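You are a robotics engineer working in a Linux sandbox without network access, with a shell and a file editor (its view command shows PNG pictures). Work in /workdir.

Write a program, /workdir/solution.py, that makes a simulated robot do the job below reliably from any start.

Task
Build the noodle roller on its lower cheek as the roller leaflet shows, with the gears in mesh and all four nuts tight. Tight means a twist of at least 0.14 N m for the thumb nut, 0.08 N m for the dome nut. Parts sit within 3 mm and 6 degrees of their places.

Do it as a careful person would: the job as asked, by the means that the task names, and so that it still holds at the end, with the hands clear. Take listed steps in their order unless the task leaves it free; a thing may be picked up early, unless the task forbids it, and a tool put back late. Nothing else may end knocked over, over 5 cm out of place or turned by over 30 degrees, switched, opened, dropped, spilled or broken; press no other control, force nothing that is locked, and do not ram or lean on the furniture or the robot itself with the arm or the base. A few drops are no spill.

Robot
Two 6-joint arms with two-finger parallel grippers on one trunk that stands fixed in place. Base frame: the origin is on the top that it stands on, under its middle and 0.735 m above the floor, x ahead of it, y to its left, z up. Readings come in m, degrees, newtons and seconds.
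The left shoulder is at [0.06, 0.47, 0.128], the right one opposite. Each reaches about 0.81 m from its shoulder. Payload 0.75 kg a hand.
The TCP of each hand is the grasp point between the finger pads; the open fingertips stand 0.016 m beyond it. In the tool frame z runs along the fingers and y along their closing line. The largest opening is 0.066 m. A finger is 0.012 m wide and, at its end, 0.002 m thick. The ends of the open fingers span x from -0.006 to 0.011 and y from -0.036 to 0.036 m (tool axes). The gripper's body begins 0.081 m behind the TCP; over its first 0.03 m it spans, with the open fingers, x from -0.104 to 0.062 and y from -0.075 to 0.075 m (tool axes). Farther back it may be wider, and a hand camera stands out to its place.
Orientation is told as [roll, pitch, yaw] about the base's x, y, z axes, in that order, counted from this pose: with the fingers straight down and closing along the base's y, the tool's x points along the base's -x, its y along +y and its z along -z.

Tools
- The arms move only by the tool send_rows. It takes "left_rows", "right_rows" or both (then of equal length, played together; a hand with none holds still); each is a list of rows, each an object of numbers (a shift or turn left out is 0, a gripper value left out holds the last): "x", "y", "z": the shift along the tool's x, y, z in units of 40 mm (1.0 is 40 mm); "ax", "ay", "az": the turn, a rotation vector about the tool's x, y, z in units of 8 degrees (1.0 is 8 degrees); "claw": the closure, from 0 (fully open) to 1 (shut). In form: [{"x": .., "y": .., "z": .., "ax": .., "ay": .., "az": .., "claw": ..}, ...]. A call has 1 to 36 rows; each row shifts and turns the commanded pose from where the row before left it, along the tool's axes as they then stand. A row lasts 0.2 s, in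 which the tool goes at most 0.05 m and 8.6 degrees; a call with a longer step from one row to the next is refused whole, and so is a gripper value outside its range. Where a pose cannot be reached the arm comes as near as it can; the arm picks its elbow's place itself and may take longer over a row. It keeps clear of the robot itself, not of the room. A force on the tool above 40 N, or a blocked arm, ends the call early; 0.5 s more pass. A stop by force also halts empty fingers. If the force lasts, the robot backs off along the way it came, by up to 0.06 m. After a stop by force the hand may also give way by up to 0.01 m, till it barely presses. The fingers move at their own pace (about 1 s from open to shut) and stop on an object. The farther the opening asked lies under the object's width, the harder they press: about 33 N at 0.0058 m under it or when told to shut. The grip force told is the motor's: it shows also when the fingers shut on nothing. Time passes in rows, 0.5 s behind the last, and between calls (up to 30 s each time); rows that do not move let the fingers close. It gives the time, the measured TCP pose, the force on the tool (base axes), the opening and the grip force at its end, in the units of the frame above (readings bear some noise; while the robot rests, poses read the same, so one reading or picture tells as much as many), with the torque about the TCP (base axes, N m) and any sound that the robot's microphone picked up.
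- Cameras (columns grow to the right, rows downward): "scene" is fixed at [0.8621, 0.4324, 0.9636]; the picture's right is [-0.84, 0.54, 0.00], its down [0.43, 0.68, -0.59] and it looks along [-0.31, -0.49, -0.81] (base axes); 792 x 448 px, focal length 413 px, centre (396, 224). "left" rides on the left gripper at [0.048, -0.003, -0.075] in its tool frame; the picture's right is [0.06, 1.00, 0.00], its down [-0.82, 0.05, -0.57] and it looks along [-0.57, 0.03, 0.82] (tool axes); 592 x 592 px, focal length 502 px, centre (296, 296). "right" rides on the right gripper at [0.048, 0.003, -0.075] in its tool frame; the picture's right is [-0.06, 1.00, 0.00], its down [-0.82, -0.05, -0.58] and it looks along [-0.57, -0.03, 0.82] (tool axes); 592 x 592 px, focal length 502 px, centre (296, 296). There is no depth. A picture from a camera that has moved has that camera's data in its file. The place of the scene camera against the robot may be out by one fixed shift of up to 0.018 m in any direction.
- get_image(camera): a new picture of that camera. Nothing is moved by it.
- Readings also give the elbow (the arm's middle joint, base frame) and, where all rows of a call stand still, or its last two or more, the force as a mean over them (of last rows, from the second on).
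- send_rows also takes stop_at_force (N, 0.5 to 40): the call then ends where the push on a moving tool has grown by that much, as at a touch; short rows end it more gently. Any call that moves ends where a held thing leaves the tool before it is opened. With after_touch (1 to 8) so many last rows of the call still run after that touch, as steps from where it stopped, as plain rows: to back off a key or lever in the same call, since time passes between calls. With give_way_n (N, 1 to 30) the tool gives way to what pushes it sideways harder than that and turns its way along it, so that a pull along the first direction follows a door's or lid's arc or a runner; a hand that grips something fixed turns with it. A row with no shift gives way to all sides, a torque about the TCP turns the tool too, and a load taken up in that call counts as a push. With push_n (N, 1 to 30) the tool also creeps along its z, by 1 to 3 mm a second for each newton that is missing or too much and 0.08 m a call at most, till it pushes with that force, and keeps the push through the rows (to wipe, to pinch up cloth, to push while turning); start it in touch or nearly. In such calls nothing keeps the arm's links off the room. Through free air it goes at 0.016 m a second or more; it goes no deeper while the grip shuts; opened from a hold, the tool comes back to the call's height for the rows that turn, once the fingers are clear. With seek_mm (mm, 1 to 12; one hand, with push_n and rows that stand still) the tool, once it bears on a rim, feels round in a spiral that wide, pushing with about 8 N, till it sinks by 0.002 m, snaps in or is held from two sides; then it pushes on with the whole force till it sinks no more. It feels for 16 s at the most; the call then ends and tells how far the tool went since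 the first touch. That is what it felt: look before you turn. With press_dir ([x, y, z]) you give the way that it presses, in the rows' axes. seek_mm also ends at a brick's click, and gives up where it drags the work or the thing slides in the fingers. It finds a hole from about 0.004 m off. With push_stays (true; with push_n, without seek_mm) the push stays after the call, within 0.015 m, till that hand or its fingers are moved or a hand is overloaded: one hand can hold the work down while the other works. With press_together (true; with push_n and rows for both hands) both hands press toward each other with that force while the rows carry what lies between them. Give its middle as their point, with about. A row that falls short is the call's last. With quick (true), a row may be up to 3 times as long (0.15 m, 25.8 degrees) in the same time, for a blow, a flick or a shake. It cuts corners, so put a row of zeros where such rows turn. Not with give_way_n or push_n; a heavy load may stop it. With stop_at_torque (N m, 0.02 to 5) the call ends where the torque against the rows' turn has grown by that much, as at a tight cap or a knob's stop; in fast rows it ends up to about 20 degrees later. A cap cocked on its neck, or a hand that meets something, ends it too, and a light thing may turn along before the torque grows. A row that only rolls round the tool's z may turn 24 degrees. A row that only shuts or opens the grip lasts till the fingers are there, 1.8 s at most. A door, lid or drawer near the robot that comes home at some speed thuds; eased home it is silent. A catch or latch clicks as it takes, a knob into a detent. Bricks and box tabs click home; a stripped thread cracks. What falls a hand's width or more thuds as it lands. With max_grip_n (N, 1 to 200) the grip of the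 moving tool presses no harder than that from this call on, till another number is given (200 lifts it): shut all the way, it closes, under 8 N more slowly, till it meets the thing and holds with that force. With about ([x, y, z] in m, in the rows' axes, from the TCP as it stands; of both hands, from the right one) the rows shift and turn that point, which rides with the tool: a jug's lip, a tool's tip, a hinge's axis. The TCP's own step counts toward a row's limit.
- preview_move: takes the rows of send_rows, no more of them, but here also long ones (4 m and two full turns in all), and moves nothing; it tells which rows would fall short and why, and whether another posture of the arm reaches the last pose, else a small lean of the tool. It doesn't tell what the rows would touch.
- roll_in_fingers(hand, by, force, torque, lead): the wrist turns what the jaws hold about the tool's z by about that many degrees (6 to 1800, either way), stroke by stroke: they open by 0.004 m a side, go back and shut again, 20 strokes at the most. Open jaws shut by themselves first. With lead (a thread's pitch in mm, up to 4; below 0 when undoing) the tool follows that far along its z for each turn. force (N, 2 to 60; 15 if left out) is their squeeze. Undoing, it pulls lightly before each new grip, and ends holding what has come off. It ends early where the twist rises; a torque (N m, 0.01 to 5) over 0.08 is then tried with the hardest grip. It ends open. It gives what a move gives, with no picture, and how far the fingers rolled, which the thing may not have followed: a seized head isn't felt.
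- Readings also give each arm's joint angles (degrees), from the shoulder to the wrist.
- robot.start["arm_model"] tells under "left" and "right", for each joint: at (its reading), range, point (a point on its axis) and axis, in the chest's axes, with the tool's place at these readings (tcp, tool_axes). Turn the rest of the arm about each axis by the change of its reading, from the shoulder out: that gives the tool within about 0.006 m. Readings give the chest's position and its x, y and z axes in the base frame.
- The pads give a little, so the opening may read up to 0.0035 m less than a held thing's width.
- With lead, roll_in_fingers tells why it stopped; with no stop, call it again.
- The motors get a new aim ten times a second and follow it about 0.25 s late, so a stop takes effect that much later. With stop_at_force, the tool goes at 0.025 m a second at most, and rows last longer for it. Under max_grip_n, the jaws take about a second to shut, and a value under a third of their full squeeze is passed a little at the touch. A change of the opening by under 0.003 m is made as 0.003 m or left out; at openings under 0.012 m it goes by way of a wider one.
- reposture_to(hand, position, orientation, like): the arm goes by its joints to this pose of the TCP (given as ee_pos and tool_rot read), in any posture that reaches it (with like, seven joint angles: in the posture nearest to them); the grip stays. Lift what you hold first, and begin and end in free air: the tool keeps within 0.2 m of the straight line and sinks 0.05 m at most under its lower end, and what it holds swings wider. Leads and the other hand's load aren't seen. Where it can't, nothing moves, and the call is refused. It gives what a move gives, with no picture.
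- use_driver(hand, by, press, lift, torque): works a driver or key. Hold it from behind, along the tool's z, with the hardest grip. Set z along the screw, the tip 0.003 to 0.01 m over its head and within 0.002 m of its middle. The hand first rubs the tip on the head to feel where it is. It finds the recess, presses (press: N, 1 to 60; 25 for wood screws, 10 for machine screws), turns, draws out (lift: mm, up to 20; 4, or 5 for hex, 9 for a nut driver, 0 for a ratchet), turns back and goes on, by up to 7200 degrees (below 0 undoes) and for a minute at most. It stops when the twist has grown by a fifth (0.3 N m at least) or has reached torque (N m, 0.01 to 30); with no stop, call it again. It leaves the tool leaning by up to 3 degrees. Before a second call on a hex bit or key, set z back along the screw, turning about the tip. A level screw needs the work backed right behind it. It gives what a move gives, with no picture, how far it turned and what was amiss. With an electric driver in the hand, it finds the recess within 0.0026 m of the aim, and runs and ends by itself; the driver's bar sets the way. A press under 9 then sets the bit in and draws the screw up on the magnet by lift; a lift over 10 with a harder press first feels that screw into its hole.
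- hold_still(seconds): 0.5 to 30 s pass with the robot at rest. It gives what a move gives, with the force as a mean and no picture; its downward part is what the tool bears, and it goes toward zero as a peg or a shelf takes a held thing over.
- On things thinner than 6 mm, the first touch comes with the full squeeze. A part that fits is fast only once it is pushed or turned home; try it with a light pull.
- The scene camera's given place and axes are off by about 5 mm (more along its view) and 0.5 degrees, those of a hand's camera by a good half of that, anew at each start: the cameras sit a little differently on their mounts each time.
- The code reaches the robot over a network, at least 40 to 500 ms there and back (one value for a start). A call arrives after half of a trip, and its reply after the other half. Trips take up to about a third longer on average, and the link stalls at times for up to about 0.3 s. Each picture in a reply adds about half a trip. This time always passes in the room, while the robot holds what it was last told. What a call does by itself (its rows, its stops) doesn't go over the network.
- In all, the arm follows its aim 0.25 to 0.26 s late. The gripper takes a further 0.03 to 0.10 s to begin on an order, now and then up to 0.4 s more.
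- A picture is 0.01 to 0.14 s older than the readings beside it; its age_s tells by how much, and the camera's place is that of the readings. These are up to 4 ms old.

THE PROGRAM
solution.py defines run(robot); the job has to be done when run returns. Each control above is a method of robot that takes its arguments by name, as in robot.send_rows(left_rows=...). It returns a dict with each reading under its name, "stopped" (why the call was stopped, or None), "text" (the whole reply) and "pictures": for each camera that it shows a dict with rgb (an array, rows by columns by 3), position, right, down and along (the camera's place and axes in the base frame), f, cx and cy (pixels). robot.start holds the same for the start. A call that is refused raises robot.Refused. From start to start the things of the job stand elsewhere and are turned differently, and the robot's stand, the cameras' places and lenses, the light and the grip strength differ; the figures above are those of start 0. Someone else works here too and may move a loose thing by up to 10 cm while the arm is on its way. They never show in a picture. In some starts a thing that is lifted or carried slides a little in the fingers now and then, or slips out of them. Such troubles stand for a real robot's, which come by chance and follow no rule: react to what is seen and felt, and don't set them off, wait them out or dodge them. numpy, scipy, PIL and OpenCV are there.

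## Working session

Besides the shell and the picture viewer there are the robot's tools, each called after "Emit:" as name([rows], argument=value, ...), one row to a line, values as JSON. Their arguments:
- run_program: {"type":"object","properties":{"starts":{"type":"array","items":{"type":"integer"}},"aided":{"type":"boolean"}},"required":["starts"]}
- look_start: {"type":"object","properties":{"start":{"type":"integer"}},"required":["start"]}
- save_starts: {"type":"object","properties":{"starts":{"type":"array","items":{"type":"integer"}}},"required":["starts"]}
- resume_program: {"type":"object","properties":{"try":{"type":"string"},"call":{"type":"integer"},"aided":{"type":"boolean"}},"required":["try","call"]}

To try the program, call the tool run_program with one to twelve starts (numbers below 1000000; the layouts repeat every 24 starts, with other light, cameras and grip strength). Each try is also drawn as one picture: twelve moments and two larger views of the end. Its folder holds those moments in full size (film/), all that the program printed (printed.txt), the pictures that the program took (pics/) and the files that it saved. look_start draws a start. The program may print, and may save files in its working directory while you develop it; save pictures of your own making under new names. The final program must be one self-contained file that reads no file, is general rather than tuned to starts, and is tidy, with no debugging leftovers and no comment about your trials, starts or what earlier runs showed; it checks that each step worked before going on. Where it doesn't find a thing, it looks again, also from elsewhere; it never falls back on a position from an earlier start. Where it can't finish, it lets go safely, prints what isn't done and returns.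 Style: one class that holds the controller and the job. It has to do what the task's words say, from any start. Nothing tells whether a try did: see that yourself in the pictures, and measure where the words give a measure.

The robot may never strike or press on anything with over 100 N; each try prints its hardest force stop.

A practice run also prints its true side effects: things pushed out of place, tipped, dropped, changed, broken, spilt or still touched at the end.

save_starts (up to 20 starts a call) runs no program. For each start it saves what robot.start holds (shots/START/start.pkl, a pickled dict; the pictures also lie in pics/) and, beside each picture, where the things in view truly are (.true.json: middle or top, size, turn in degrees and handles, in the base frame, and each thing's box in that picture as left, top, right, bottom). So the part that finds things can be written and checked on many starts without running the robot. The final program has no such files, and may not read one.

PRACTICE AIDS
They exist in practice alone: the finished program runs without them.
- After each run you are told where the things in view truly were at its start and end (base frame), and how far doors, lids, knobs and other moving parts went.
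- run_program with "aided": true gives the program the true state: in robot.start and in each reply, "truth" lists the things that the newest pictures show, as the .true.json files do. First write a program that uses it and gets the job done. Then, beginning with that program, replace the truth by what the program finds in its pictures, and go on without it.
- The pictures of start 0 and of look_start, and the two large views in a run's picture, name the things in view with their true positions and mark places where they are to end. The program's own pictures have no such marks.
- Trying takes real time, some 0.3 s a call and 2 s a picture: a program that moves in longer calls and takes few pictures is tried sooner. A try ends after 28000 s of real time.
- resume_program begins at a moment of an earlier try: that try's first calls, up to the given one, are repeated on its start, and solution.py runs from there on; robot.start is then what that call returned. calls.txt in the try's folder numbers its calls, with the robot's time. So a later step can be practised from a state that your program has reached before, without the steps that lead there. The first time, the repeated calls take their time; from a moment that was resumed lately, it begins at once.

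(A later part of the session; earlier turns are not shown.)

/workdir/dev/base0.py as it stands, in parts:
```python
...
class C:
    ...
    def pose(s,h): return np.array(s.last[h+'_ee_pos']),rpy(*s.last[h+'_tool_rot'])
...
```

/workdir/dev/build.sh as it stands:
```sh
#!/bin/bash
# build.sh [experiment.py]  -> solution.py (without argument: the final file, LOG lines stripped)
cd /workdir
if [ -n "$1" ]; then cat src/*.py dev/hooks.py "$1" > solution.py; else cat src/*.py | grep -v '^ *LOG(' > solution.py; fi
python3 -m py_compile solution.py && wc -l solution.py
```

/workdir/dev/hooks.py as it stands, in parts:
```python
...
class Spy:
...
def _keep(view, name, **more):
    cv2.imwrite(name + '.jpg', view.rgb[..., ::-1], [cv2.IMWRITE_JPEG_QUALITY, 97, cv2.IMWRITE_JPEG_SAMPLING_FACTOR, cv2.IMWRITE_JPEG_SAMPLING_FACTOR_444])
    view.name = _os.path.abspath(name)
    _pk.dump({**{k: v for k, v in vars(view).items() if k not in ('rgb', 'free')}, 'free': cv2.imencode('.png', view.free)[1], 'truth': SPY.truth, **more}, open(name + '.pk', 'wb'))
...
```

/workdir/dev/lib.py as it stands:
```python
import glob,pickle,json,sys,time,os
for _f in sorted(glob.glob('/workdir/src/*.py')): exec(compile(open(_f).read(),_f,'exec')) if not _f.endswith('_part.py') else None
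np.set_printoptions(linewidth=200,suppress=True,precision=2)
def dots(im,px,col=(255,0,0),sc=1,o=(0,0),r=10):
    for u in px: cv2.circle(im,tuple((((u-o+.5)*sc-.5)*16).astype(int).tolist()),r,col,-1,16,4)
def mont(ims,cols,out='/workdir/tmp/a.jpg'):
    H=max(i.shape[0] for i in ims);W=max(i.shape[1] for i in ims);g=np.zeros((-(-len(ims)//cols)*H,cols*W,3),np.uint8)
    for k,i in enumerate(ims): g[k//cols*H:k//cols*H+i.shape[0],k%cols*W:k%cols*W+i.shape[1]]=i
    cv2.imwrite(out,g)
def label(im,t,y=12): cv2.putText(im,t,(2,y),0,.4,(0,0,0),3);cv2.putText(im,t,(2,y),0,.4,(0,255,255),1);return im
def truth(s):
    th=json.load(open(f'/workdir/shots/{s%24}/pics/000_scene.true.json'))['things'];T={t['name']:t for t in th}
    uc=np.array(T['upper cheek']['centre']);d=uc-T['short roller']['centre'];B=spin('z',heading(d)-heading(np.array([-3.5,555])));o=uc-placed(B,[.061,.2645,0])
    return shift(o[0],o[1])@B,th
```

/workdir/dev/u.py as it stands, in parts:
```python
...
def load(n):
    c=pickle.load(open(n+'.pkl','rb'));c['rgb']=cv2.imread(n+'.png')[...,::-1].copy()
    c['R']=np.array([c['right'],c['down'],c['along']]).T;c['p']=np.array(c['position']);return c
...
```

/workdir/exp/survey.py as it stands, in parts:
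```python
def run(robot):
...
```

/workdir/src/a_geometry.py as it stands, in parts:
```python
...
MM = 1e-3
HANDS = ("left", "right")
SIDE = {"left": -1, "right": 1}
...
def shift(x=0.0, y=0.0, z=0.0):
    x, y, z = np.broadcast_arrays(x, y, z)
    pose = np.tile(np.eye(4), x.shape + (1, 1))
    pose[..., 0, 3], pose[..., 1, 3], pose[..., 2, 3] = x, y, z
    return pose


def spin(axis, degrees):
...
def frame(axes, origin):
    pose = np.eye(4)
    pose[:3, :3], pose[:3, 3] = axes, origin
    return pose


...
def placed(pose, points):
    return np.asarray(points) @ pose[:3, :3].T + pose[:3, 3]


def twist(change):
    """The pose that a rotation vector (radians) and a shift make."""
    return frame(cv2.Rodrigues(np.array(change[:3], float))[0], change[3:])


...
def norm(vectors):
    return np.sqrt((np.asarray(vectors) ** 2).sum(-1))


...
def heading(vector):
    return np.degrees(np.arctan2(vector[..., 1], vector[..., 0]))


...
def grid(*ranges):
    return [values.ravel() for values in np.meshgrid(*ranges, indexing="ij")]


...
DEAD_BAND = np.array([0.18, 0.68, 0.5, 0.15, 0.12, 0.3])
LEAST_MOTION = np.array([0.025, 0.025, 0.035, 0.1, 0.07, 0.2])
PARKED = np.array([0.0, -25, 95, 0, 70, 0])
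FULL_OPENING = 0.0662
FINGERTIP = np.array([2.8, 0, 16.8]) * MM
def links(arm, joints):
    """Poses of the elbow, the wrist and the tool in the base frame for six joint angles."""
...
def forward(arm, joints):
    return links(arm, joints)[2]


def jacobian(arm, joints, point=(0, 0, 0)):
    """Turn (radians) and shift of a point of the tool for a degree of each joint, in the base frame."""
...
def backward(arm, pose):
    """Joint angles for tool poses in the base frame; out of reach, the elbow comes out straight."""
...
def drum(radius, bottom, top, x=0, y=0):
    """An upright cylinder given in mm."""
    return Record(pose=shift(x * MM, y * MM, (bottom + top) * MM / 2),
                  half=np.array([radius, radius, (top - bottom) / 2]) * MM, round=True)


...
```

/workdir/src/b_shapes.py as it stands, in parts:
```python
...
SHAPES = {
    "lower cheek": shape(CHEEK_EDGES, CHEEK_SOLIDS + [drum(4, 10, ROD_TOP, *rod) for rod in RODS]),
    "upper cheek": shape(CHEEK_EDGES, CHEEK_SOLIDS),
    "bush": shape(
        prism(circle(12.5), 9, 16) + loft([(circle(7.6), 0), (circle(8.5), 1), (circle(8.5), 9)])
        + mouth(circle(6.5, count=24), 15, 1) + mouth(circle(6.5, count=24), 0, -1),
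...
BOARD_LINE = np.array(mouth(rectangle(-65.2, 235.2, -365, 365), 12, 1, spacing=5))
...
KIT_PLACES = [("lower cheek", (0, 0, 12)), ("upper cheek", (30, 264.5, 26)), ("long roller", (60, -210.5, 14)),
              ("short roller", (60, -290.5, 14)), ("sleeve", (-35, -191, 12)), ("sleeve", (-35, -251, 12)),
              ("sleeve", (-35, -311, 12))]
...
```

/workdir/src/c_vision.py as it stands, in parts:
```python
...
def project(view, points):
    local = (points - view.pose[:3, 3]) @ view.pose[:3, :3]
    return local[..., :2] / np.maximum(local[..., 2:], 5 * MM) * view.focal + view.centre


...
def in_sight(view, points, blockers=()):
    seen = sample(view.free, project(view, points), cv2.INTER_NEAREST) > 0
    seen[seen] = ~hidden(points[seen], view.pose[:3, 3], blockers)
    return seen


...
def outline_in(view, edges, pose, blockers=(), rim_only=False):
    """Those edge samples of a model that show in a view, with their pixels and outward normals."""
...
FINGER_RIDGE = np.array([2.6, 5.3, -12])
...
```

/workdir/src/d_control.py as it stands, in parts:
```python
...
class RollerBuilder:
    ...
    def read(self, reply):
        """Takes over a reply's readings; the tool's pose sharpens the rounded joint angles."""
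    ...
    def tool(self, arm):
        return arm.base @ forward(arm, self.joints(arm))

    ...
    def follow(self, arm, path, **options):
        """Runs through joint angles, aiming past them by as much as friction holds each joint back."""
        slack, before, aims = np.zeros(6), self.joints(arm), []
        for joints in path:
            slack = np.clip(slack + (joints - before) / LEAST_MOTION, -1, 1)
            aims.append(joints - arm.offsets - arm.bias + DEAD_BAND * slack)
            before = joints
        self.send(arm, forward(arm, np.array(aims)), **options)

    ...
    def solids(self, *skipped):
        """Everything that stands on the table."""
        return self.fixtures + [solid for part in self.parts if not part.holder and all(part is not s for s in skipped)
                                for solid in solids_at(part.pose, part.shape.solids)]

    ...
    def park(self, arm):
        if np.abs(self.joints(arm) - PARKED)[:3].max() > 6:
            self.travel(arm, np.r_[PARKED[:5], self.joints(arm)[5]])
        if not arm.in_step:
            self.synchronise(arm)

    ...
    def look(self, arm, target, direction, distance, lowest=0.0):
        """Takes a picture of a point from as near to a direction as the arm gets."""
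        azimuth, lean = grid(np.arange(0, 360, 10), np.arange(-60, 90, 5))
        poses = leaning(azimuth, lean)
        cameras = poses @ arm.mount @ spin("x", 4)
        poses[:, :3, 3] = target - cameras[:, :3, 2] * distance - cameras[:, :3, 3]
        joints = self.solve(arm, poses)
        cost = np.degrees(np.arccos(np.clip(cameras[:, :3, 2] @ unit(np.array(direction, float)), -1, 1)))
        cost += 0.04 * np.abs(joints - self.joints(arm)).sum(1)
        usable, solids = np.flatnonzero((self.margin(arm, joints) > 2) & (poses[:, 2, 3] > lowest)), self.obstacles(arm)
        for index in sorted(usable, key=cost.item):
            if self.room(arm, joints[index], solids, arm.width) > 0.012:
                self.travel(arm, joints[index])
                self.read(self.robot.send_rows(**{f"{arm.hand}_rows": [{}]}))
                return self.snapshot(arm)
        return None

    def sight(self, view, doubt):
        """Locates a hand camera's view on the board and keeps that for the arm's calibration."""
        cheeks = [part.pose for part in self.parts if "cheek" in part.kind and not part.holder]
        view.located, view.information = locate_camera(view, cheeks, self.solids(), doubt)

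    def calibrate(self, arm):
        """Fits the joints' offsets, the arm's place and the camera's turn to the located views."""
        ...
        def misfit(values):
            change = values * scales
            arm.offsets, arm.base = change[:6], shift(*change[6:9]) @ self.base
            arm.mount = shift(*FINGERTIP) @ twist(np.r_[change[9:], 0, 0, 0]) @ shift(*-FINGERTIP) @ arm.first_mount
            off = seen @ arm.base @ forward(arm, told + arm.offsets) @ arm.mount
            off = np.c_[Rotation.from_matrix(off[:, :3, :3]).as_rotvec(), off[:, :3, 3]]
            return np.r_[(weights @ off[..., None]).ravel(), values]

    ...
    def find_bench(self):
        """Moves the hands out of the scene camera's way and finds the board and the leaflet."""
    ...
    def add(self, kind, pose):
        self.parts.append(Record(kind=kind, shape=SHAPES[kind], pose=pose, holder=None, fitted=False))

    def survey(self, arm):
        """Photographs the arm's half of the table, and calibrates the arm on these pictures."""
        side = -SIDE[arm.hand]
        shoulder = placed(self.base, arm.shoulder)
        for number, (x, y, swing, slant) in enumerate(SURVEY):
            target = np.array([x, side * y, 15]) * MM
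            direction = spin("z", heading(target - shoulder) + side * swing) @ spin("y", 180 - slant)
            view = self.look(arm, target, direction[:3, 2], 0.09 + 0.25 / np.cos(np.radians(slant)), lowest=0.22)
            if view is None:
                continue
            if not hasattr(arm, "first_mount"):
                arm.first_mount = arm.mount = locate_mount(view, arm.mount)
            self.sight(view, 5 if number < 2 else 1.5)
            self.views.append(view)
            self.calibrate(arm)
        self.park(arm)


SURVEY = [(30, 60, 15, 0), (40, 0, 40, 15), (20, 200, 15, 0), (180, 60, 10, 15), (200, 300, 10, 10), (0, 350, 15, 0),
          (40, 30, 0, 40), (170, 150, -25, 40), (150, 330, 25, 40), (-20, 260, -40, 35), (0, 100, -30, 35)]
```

Emit:
run_program(starts=[0,5], aided=true)

```text
start 0: the program ran to its end; ended at 198 s after 127 calls; force stops 0; side effects: none; picture: runs/009_start0/film.png
truly, at the start (base frame, m): bush middle [0.582, -0.193, 0.02], turned 154.0 degrees; bush middle [0.643, -0.155, 0.02], turned -138.0 degrees; bush middle [0.727, -0.382, 0.012], turned 131.0 degrees; upper cheek middle [0.545, 0.202, 0.031], turned 88.0 degrees; bush middle [0.639, 0.008, 0.02], turned -106.0 degrees; spacer sleeve middle [0.437, -0.25, 0.062], turned 88.0 degrees; short roller middle [0.529, -0.353, 0.081], turned 88.0 degrees; spacer sleeve middle [0.434, -0.37, 0.062], turned 88.0 degrees; gear middle [0.73, 0.175, 0.017], turned 102.0 degrees; long roller middle [0.532, -0.273, 0.094], turned 88.0 degrees; gear middle [0.609, 0.293, 0.017], turned -169.0 degrees; spacer sleeve middle [0.436, -0.31, 0.062], turned 88.0 degrees; crank middle [0.509, 0.338, 0.009], turned -170.0 degrees; thumb nut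 middle [0.475, 0.061, 0.02], turned -30.0 degrees; thumb nut middle [0.394, 0.186, 0.012], turned 18.0 degrees; thumb nut middle [0.415, 0.306, 0.02], turned 55.0 degrees
truly, at the end (base frame, m): bush middle [0.582, -0.193, 0.02], turned 154.0 degrees; bush middle [0.643, -0.155, 0.02], turned -138.0 degrees; bush middle [0.727, -0.382, 0.012], turned 131.0 degrees; upper cheek middle [0.545, 0.202, 0.031], turned 88.0 degrees; bush middle [0.639, 0.008, 0.02], turned -106.0 degrees; spacer sleeve middle [0.437, -0.25, 0.062], turned 88.0 degrees; short roller middle [0.529, -0.353, 0.081], turned 88.0 degrees; spacer sleeve middle [0.434, -0.37, 0.062], turned 88.0 degrees; gear middle [0.73, 0.175, 0.017], turned 102.0 degrees; long roller middle [0.532, -0.273, 0.094], turned 88.0 degrees; gear middle [0.609, 0.293, 0.017], turned -169.0 degrees; spacer sleeve middle [0.436, -0.31, 0.062], turned 88.0 degrees; crank middle [0.509, 0.338, 0.009], turned -170.0 degrees; thumb nut middle [0.475, 0.061, 0.02], turned -30.0 degrees; thumb nut middle [0.394, 0.186, 0.012], turned 18.0 degrees; thumb nut middle [0.415, 0.306, 0.02], turned 55.0 degrees

start 5: the program ran to its end; ended at 186 s after 128 calls; force stops 0; side effects: none; picture: runs/009_start5/film.png
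truly, at the start (base frame, m): bush middle [0.702, -0.258, 0.008], turned -18.0 degrees; bush middle [0.535, -0.411, 0.011], turned 58.0 degrees; bush middle [0.621, -0.393, 0.02], turned -91.0 degrees; upper cheek middle [0.466, 0.242, 0.031], turned 91.0 degrees; bush middle [0.488, -0.413, 0.009], turned -62.0 degrees; spacer sleeve middle [0.376, -0.214, 0.062], turned 91.0 degrees; short roller middle [0.472, -0.313, 0.081], turned 91.0 degrees; spacer sleeve middle [0.378, -0.334, 0.062], turned 91.0 degrees; gear middle [0.517, 0.12, 0.017], turned -66.0 degrees; long roller middle [0.471, -0.233, 0.094], turned 91.0 degrees; gear middle [0.652, 0.118, 0.017], turned 111.0 degrees; spacer sleeve middle [0.377, -0.274, 0.062], turned 91.0 degrees; crank middle [0.548, -0.069, 0.031], turned -101.0 degrees; thumb nut middle [0.63, -0.02, 0.02], turned 122.0 degrees; thumb nut middle [0.63, 0.186, 0.02], turned 153.0 degrees; thumb nut middle [0.598, 0.349, 0.02], turned -119.0 degrees
truly, at the end (base frame, m): bush middle [0.702, -0.258, 0.008], turned -18.0 degrees; bush middle [0.535, -0.411, 0.011], turned 58.0 degrees; bush middle [0.621, -0.393, 0.02], turned -91.0 degrees; upper cheek middle [0.466, 0.242, 0.031], turned 91.0 degrees; bush middle [0.488, -0.413, 0.009], turned -62.0 degrees; spacer sleeve middle [0.376, -0.214, 0.062], turned 91.0 degrees; short roller middle [0.472, -0.313, 0.081], turned 91.0 degrees; spacer sleeve middle [0.378, -0.334, 0.062], turned 91.0 degrees; gear middle [0.517, 0.12, 0.017], turned -66.0 degrees; long roller middle [0.471, -0.233, 0.094], turned 91.0 degrees; gear middle [0.652, 0.118, 0.017], turned 111.0 degrees; spacer sleeve middle [0.377, -0.274, 0.062], turned 91.0 degrees; crank middle [0.548, -0.069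, 0.031], turned -101.0 degrees; thumb nut middle [0.63, -0.02, 0.02], turned 122.0 degrees; thumb nut middle [0.63, 0.186, 0.02], turned 153.0 degrees; thumb nut middle [0.598, 0.349, 0.02], turned -119.0 degrees
```

```bash
cd /workdir; cut -c1-300 runs/009_start*/log.txt | head -30; cat >> dev/lib.py <<'E'
def loadview(n):
    n=n.rsplit('.',1)[0] if n.endswith(('.pk','.jpg')) else n
    v=Record(**pickle.load(open(n+'.pk','rb')));v.rgb=cv2.imread(n+'.jpg')[...,::-1].copy();v.free=cv2.imdecode(v.free,0);v.name=n;return v
def calls(run):
    f=open(run+'/calls.pk','rb');L=[]
    while True:
        try: L.append(pickle.load(f))
        except Exception: return L
def bgr(v): return v.rgb[...,::-1].copy()
def overlay(v,items,im=None,col=(255,0,0),sc=1,o=(0,0),r=9):
    im=bgr(v) if im is None else im
    for e,p in items: dots(im,outline_in(v,SHAPES[e].edges if isinstance(e,str) else e,p).pixels,col,sc,o,r)
    return im
def LOG(*a): print(*a)
def offline(run,relocate=True,upto=None):
    L=calls(run);st=dict(L[0][2]);s=int(run.rsplit('start',1)[1])
    V=[loadview(f) for f in sorted(glob.glob(run+'/v/*.pk'))[:upto]]
    st['pictures']={h:dict(right=[1,0,0],down=[0,1,0],along=[0,0,1],position=[0,0,0]) for h in HANDS}
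    job=RollerBuilder(Record(start=st));job.base=V[0].base;job.fixtures+=V[0].fixtures;job.truth=st.get('truth')
    for k,p in KIT_PLACES: job.add(k,shift(*np.array(p)*MM))
    for v in V:
        a=job.arms[v.arm.hand];v.saved=v.arm
        for k in('offsets','base','mount','first_mount'):
            if hasattr(v.arm,k): setattr(a,k,getattr(v.arm,k))
        v.arm=a
    job.views=V
    for v in V: v.pose=v.arm.base@forward(v.arm,v.told+v.arm.offsets)@v.arm.mount
    if relocate:
        for v in V: job.sight(v,.5)
        for a in job.arms.values(): job.calibrate(a);a.misfit=norm(job.misfit[:-12].reshape(-1,6))
    return job
E
cat > tmp/t.py <<'E'
exec(open('dev/lib.py').read())
job=offline('runs/009_start5')
for a in job.arms.values(): print(a.offsets,a.misfit)
mont([cv2.resize(overlay(v,[(BOARD_LINE,np.eye(4))]+[(p.kind,p.pose) for p in job.parts],r=14),None,fx=.5,fy=.5,interpolation=cv2.INTER_AREA) for v in job.views],6)
E
python3 tmp/t.py
```

```text
[39 64s] left [ 1.84  0.35 -0.47 -4.42 -1.52  0.77] [-12.46  10.47  -2.33] [ 48.14  -1.37 -78.69] [2.79 3.58 1.87 1.87 2.63 2.86 2.43 2.54 2.82 3.76 1.57]
[73 116s] right [-0.02  0.2  -0.1  -1.25 -2.07 -0.45] [-22.82  15.49  -0.86] [ 49.16   1.83 -74.81] [1.75 1.65 2.6  1.34 0.93 1.91 2.88 3.07 5.24 2.76 1.75]
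[73 116s] id [  44.01   51.49   11.23  -14.8    82.09 -158.36] -15.774
[86 135s] id [ 37.56  51.21  11.23   7.58  80.28 -10.95] -15.774
[100 158s] id [  34.66   28.76   50.49  -16.45   66.31 -153.13] 17.86541537142591
[113 176s] id [ 27.22  26.82  53.7    8.66  62.42 -13.97] 26.697627679746255
[39 58s] left [-0.06 -0.31  0.3  -0.16 -0.62 -2.04] [11.54  4.54 -1.9 ] [ 46.96  -0.98 -72.97] [0.64 0.85 1.72 2.14 1.49 2.13 1.54 1.41 1.73 1.48 1.2 ]
[74 113s] right [-1.17 -0.57  0.63  4.49 -1.28 -1.81] [13.74  1.2  -0.83] [ 46.17   3.92 -74.41] [1.1  1.04 1.19 1.35 1.22 1.06 2.41 2.75 6.19 1.31 1.83]
[74 113s] id [  46.02   25.97   54.88  -16.72   64.81 -152.53] 18.474742355601506
[87 130s] id [ 38.42  24.17  57.79   8.82  61.   -14.28] 30.494620962667312
[101 151s] id [  43.38   20.26   64.11  -17.39   61.52 -151.1 ] 19.897553120229958
[114 166s] id [ 35.41  18.65  66.56   9.21  57.81 -15.02] 38.928281599511976
[-0.07 -0.31  0.29 -0.16 -0.62 -2.04] [0.62 0.81 1.58 1.85 1.04 2.01 1.39 1.31 1.71 1.44 1.2 ]
[-1.16 -0.55  0.64  4.48 -1.3  -1.8 ] [1.18 0.67 0.97 0.82 1.24 1.13 2.01 2.72 3.71 1.13 1.51]
```

View /workdir/tmp/a.jpg

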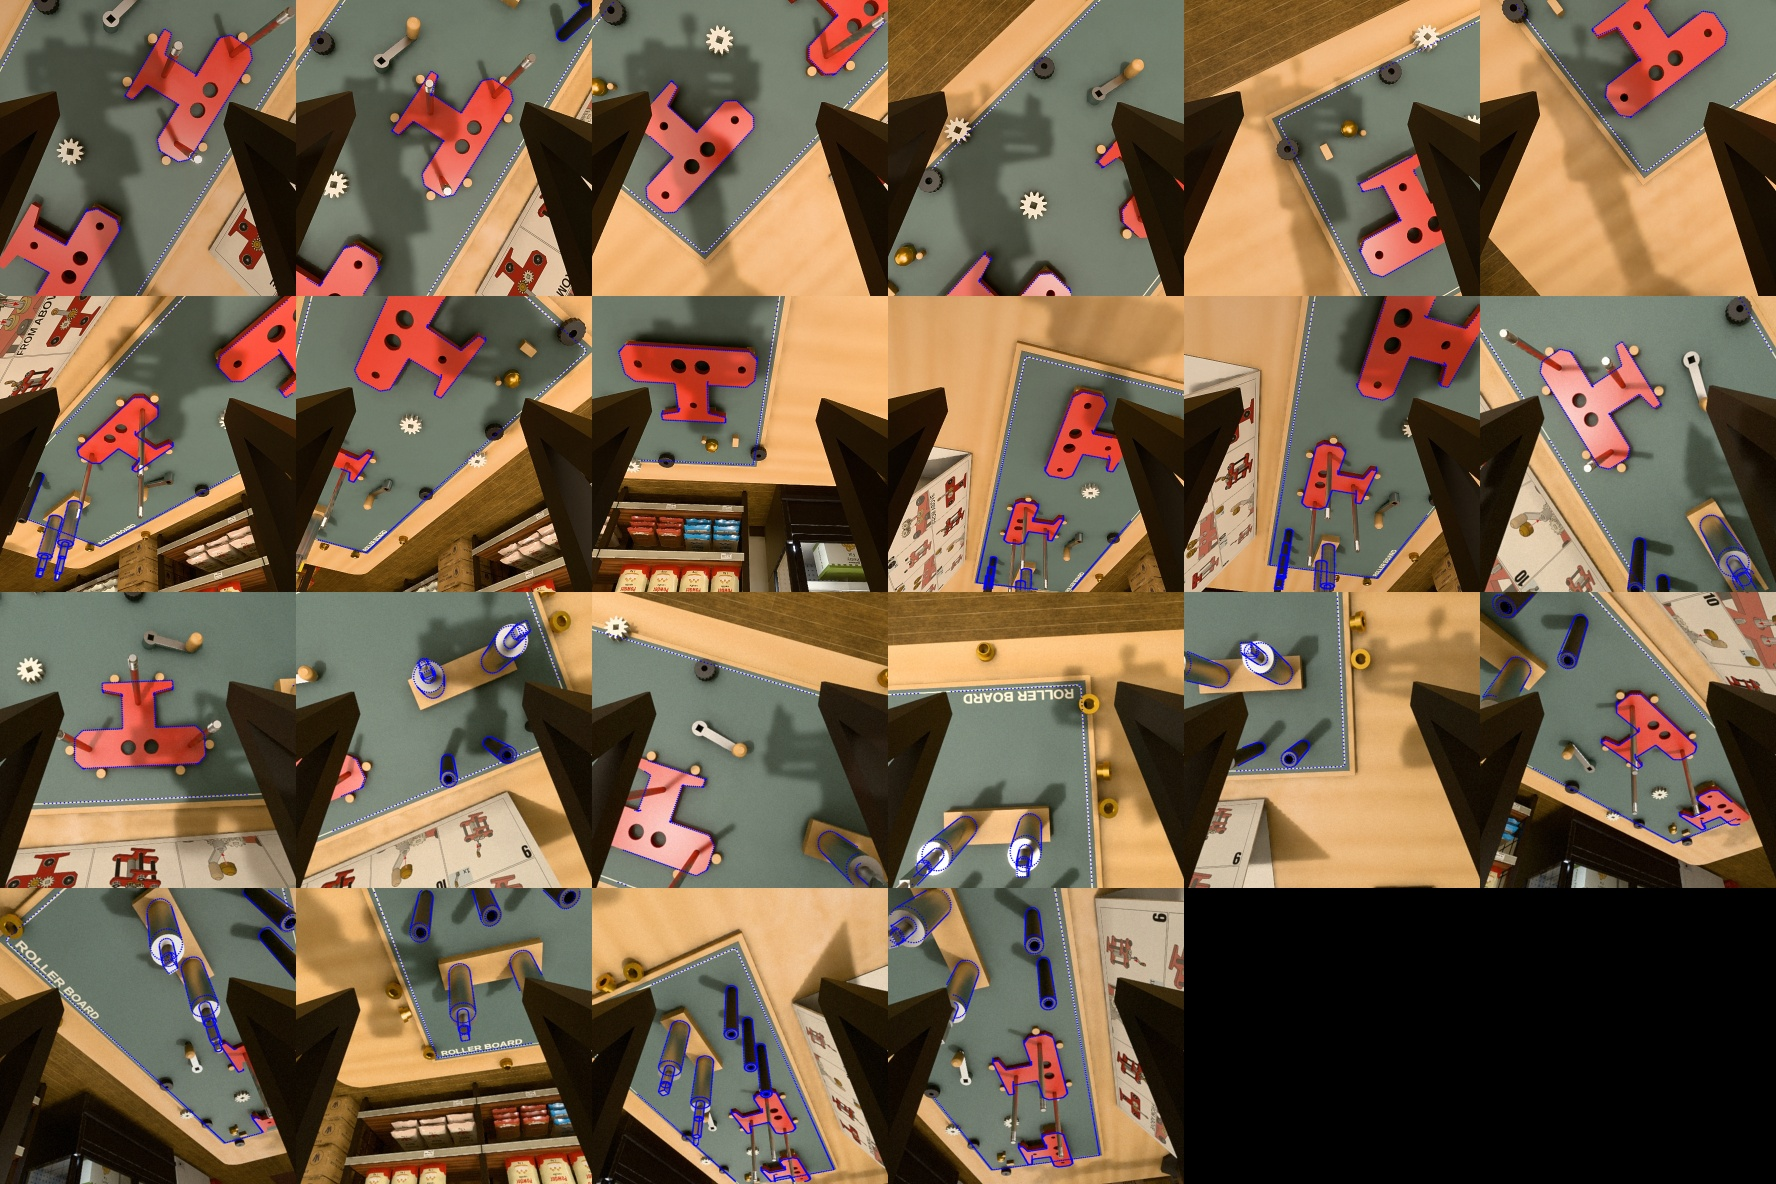

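```bash
cd /workdir; cat > tmp/t.py <<'E'
exec(open('dev/lib.py').read())
ims=[]
for run in('runs/009_start0','runs/009_start5'):
  job=offline(run,False)
  for v in (job.views[0],job.views[11]):
    cam=Record(pose=v.arm.first_mount,focal=v.focal,centre=v.centre)
    for side in(-1,1):
        near, far = (FINGERTIP / MM + (x, side * FULL_OPENING / MM / 2, 0) for x in (5.1, -5.1))
        P=np.vstack([np.linspace(a,b,14) for a,b in((near,far),(far,far+(-4.6,side*.5,-20)),(near,near+FINGER_RIDGE*(1,side,1)))])*MM
        px=project(cam,P);o=(px[7]-(55,35)).astype(int)
        im=cv2.resize(bgr(v)[o[1]:o[1]+110,o[0]:o[0]+110],None,fx=3,fy=3,interpolation=cv2.INTER_CUBIC);im=(255*(im/255)**.6).astype(np.uint8)
        dots(im,px,(0,0,255),3,o,14);ims.append(im)
mont(ims,4)
# lag model
def grav(arm,q):
    e,w,t=links(arm,q);J=np.degrees(jacobian(arm,q));Z=J[:3].T;O=np.array([arm.shoulder]*2+[e[:3,3]]+[w[:3,3]]*3);g=np.zeros(6)
    for m,c,n in((.8,O[1]+.7*(O[2]-O[1]),2),(.85,O[2]+.63*(O[3]-O[2]),3),(.85,placed(t,[-.014,0,-.105]),6)):
        g[:n]+=(np.cross(c-O,[0,0,-9.81*m])*Z).sum(1)[:n]
    return g
for run in('runs/009_start0','runs/009_start5'):
  job=offline(run,False);L=calls(run)
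  for h,arm in job.arms.items():
    aim=None;D=[]
    for n,k,o in L:
        if n=='reposture_to' and k['hand']==h: aim=frame(Rotation.from_euler('xyz',k['orientation'],degrees=True).as_matrix()*(-1,1,-1),k['position'])
        if n in('send_rows','reposture_to'): prev=arm.told;job.read(o)
        if n=='send_rows' and aim is not None and h+'_rows' in k and 'x' in k[h+'_rows'][0]:
            Q=[prev]
            for r in k[h+'_rows']:
                aim=aim@twist(np.r_[np.radians(8*np.array([r['ax'],r['ay'],r['az']])),.04*np.array([r['x'],r['y'],r['z']])]);Q.append(backward(arm,aim))
            d=arm.told-prev if len(Q)<3 else (Q[-1]-Q[-2])*3
            D.append((arm.told-Q[-1],np.sign(d)*(abs(d)>.2),grav(arm,arm.told)))
    E,S,G=map(np.array,zip(*D));out=[]
    for j in range(6):
        m=S[:,j]!=0;A=np.c_[-S[m,j],G[m,j]];x=np.linalg.lstsq(A,E[m,j],rcond=None)[0];r=E[m,j]-A@x
        out.append(np.r_[x,r.mean(),r.std(),G[m,j].mean()])
    print(run,h,len(D),'dead,sag/Nm,mean,sd,g');print(np.array(out).T)
E
python3 tmp/t.py
```

```text
runs/009_start0 left 39 dead,sag/Nm,mean,sd,g
[[ 0.31  0.73  0.5   0.17  0.16  0.33]
 [ 0.    0.13  0.12  0.91  0.46 -1.68]
 [ 0.    0.01 -0.    0.    0.06 -0.01]
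 [ 0.23  0.15  0.42  0.19  0.26  0.2 ]
 [ 0.    7.67  4.16 -0.01  0.13  0.01]]
runs/009_start0 right 39 dead,sag/Nm,mean,sd,g
[[ 0.2   0.62  0.61  0.2   0.13  0.33]
 [ 0.    0.12  0.17  0.65  0.1   9.61]
 [ 0.01 -0.01 -0.    0.01  0.01 -0.08]
 [ 0.14  0.31  0.46  0.15  0.3   0.19]
 [ 0.    7.07  4.37 -0.04  0.4  -0.  ]]
runs/009_start5 left 39 dead,sag/Nm,mean,sd,g
[[ 0.12  0.71  0.49  0.18  0.11  0.28]
 [ 0.    0.13  0.14  0.4   0.33 -7.28]
 [ 0.03 -0.03  0.   -0.08 -0.01  0.03]
 [ 0.16  0.25  0.31  0.18  0.23  0.26]
 [ 0.    6.43  4.42 -0.01  0.41 -0.  ]]
runs/009_start5 right 40 dead,sag/Nm,mean,sd,g
[[ 0.19  0.62  0.47  0.15  0.12  0.3 ]
 [ 0.    0.14  0.11  0.65  0.64 -3.68]
 [-0.03 -0.    0.   -0.07 -0.01 -0.04]
 [ 0.11  0.22  0.27  0.15  0.23  0.21]
 [ 0.    6.53  4.42  0.09  0.39 -0.  ]]
```

View /workdir/tmp/a.jpg

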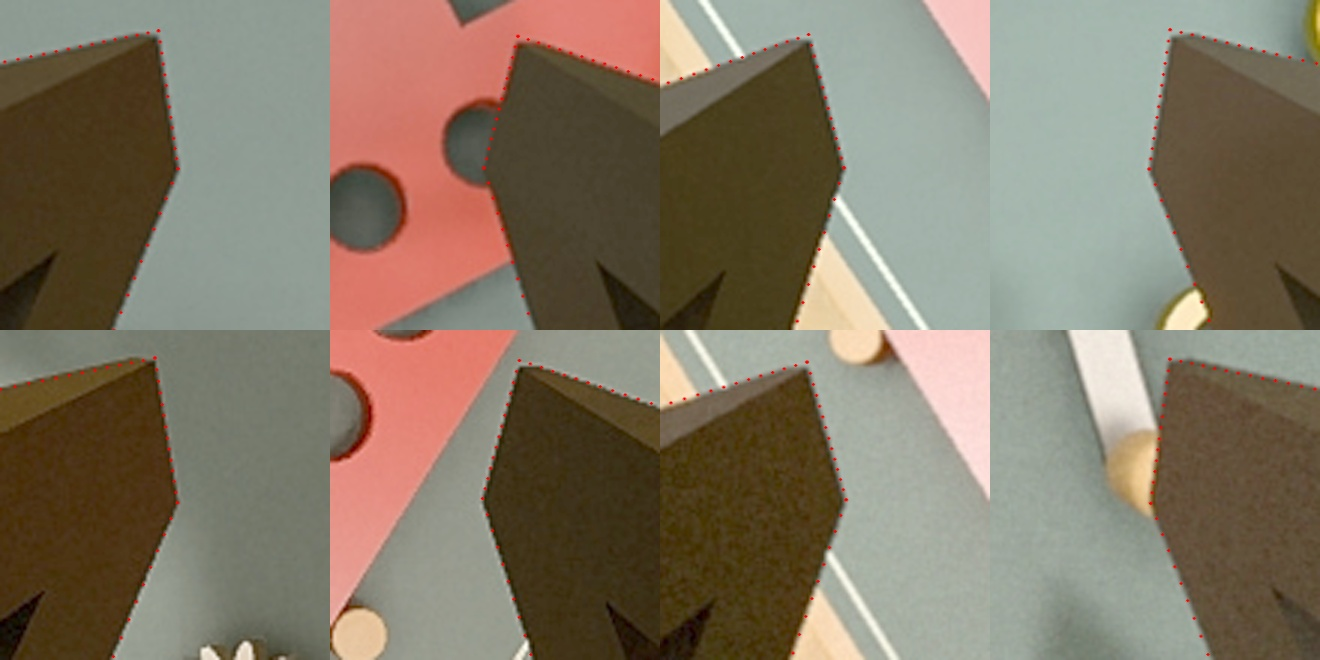

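```bash
cd /workdir; cat > tmp/t.py <<'E'
exec(open('dev/lib.py').read())
for run in('runs/009_start0','runs/009_start5'):
  job=offline(run,False);L=calls(run)
  for h,arm in job.arms.items():
    D=[]
    for n,k,o in L:
        if n in('send_rows','reposture_to'): prev=arm.told;job.read(o)
        if n=='send_rows' and h+'_rows' in k and 'x' in k[h+'_rows'][0]:
            d=arm.told-prev;J=np.degrees(jacobian(arm,arm.told));F=np.array(o[h+'_ft_force']);T=np.array(o[h+'_torque'])
            D.append((np.sign(d)*(abs(d)>.2),J[3:].T@F,J[:3].T@T))
    S,A,B=map(np.array,zip(*D))
    for nm,X in(('F',A),('T',B),('F+T',A+B)):
        print(run[-6:],h,nm,np.array([np.median(-(X*S)[S[:,j]!=0,j]) for j in range(6)]),np.array([1.48*np.median(abs((X*S)[S[:,j]!=0,j]-np.median((X*S)[S[:,j]!=0,j]))) for j in range(6)]))
E
python3 tmp/t.py
```

```text
start0 left F [ 0.12 -0.83  2.38 -0.   -1.18 -0.  ] [0.25 0.72 1.3  0.22 2.1  0.  ]
start0 left T [-0.07  0.05 -0.03  0.07  0.07  0.09] [0.06 0.1  0.11 0.04 0.03 0.03]
start0 left F+T [ 0.08 -0.74  2.32  0.08 -1.14  0.09] [0.28 0.72 1.28 0.23 2.07 0.03]
start0 right F [ 0.2  -0.77  2.55 -0.05  0.35  0.  ] [0.21 0.78 0.9  0.17 2.1  0.  ]
start0 right T [-0.08 -0.01  0.09  0.06  0.12  0.08] [0.04 0.16 0.08 0.04 0.03 0.03]
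start0 right F+T [ 0.14 -0.64  2.65  0.03  0.46  0.08] [0.27 0.91 0.93 0.17 2.11 0.03]
start5 left F [ 0.19 -0.59  2.2  -0.01 -0.83 -0.  ] [0.44 0.59 0.46 0.15 1.7  0.  ]
start5 left T [-0.02  0.   -0.04  0.07  0.1   0.09] [0.07 0.13 0.11 0.06 0.04 0.04]
start5 left F+T [ 0.16 -0.55  2.24  0.05 -0.83  0.09] [0.4  0.62 0.45 0.15 1.68 0.04]
start5 right F [ 0.26 -0.38  2.31 -0.04  0.48  0.  ] [0.3  0.66 0.62 0.2  2.1  0.  ]
start5 right T [-0.04 -0.01  0.07  0.05  0.1   0.07] [0.07 0.15 0.08 0.05 0.04 0.04]
start5 right F+T [ 0.21 -0.38  2.34 -0.01  0.44  0.07] [0.35 0.53 0.64 0.22 2.24 0.04]
```

```bash
cd /workdir; python3 - <<'E'
s=open('src/d_control.py').read()
i=s.index('SURVEY = [')
s=s[:i]+'''SURVEY = [(30, 50, 15, 0), (-10, -20, 35, 10), (-50, 190, 15, 0), (-70, 370, 15, 0), (70, 390, 15, 0), (220, 370, 10, 10),
          (220, 200, 10, 15), (210, 30, 10, 20), (40, 30, 0, 35), (220, 120, -25, 35), (210, 330, 25, 30),
          (40, 400, 30, 25), (-70, 340, -20, 25), (-30, 150, -30, 30)]
'''
s=s.replace('0.09 + 0.25 / np.cos(np.radians(slant))','0.1 + 0.25 / np.cos(np.radians(slant))').replace('spin("x", 4)','spin("x", 6)')
s=s.replace('aims.append(joints - arm.offsets - arm.bias + DEAD_BAND * slack)','sag = -SAG * jacobian(arm, joints, (0, 0, -0.1))[5]\n            aims.append(joints - arm.offsets - sag - arm.bias + DEAD_BAND * slack)')
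open('src/d_control.py','w').write(s)
s=open('src/a_geometry.py').read()
s=s.replace('LEAST_MOTION =','SAG = np.array([0, 95, 95, 150, 150, 0])\nLEAST_MOTION =')
open('src/a_geometry.py','w').write(s)
E
cat > tmp/t.py <<'E'
exec(open('dev/lib.py').read())
for run in('runs/009_start0','runs/009_start5'):
  job=offline(run,False);V=[];v0=job.views[0]
  for arm in job.arms.values(): arm.told=PARKED.copy()
  job.robot=Record(send_rows=lambda **k:None);job.read=lambda o:None
  def fol(arm,path): arm.told=path[-1]-arm.offsets;job.n+=len(path)
  job.follow=fol;job.n=0
  job.snapshot=lambda arm:Record(**{**vars(v0),'pose':job.tool(arm)@arm.mount})
  job.sight=lambda *a:None;job.calibrate=lambda a:None;job.views=[]
  t=time.time()
  for arm in job.arms.values(): arm.in_step=True;job.survey(arm)
  print(len(job.views),job.n,time.time()-t,-SAG*jacobian(arm,[40,20,60,0,60,0],(0,0,-.1))[5])
  xs,ys=np.arange(-.13,.33,.03),np.arange(-.45,.46,.02);x,y=grid(xs,ys);P=np.c_[x,y,0*x+.02]
  c=sum((in_sight(v,P,[s for s in job.solids() if s.half[2]>.02 or s.half[0]==.1485])&(norm(P-v.pose[:3,3])<.47)).astype(int) for v in job.views)
  for r in c.reshape(len(xs),-1): print(''.join(str(min(k,9)) for k in r))
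E
python3 tmp/t.py
```

```text
28 269 0.35478925704956055 [ 0.    0.86  0.6  -0.    0.17  0.  ]
2332333336540055544545566666565565444444555555
3334443347777554566666677766666777655545555555
3344554447776566667766777666667777775545555555
3454554066055078677677889866666777777555555654
3456666445526786887888889978867779978778766554
4556667875676679999999777989888899999777666554
4567788816880579999999777999898999978998765554
3466667736784669999997687986888997776788775554
3455666654544589999987878777787677776777656654
3444445545445578898898999874444568886666655555
3444444444444557768888897763333446666666666553
4444445444442345656556675666534554445566655443
2334444455432224654345555555456554444443333333
2234445544332222344334345544445443444332222233
2223444443223333444433443444455544433222222222
1123333343332333344333333333343343333222222221
28 241 0.33170270919799805 [ 0.    0.86  0.6  -0.    0.17  0.  ]
4554444443003455554565556455455556665543333332
5555554454446665556666676557756556766544444444
5555555556667776576667876567778667677754444444
5555544075076088678788877777777867666765444444
3445567677789998778899889997777877666765565555
5555557776899799988988879999998789988887775444
5566688616660699999888769999988888987888886555
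5577778846466778987786888998999767988999885544
5567667756666767757687699898955655665687644444
4444566656566665554577999866665664566445444444
3444466655444664444456998776776642345655444443
4444445654333466765565566556655322346664444443
3333222334444446545555645546553323335554333322
2222222233343444344445445444543223334544432222
2222222223332344434444443444442244444455333222
1222333333332333544334443334433344344443333222
```

```bash
cd /workdir; cat > exp/survey.py <<'E'
def run(robot):
    try:
        job = RollerBuilder(Spy(robot))
        job.find_bench(); _keep(job.scene, 'scene', base=job.base)
        for arm in job.arms.values():
            job.survey(arm)
            LOG(arm.hand, arm.offsets, (arm.base - job.base)[:3, 3] * 1000, arm.mount[:3, 3] * 1000, norm(job.misfit[:-12].reshape(-1, 6)))
        rng = np.random.default_rng()
        base = job.arms['left'].base; T = []
        for t in robot.start['truth']:
            p = placed(base, t['centre'])
            if t['name'] in ('bush', 'thumb nut', 'gear', 'crank'):
                job.fixtures.append(drum(45 if t['name'] == 'crank' else 22, 0, t['foot_top_z'][1] * 1000 + 3, *p[:2] * 1000))
                if t['tilt'] > 5 or rng.random() < .3: T.append(p)
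        T += [np.array(p) * MM for p in ((60, -210, 150), (60, -290, 130), (-35, -251, 100), (0, 64, 135), (56, 0, 135), (0, -64, 135), (170, 300, 20), (10, 264, 36)) if rng.random() < .4]
        for arm in job.arms.values():
            for swing, slant in ((15, 0), (-20, 50)):
                for p in sorted(T, key=lambda p: p[1]):
                    if (p[1] > 0) == (arm.hand == 'left'):
                        d = spin('z', heading(p - placed(arm.base, arm.shoulder)) - SIDE[arm.hand] * swing) @ spin('y', 180 - slant)
                        try: job.look(arm, p, d[:3, 2], .15)
                        except Trouble as e: LOG(e)
            job.park(arm)
    except Exception: LOG(_tb.format_exc())
E
dev/build.sh exp/survey.py
```

```text
949 solution.py
```

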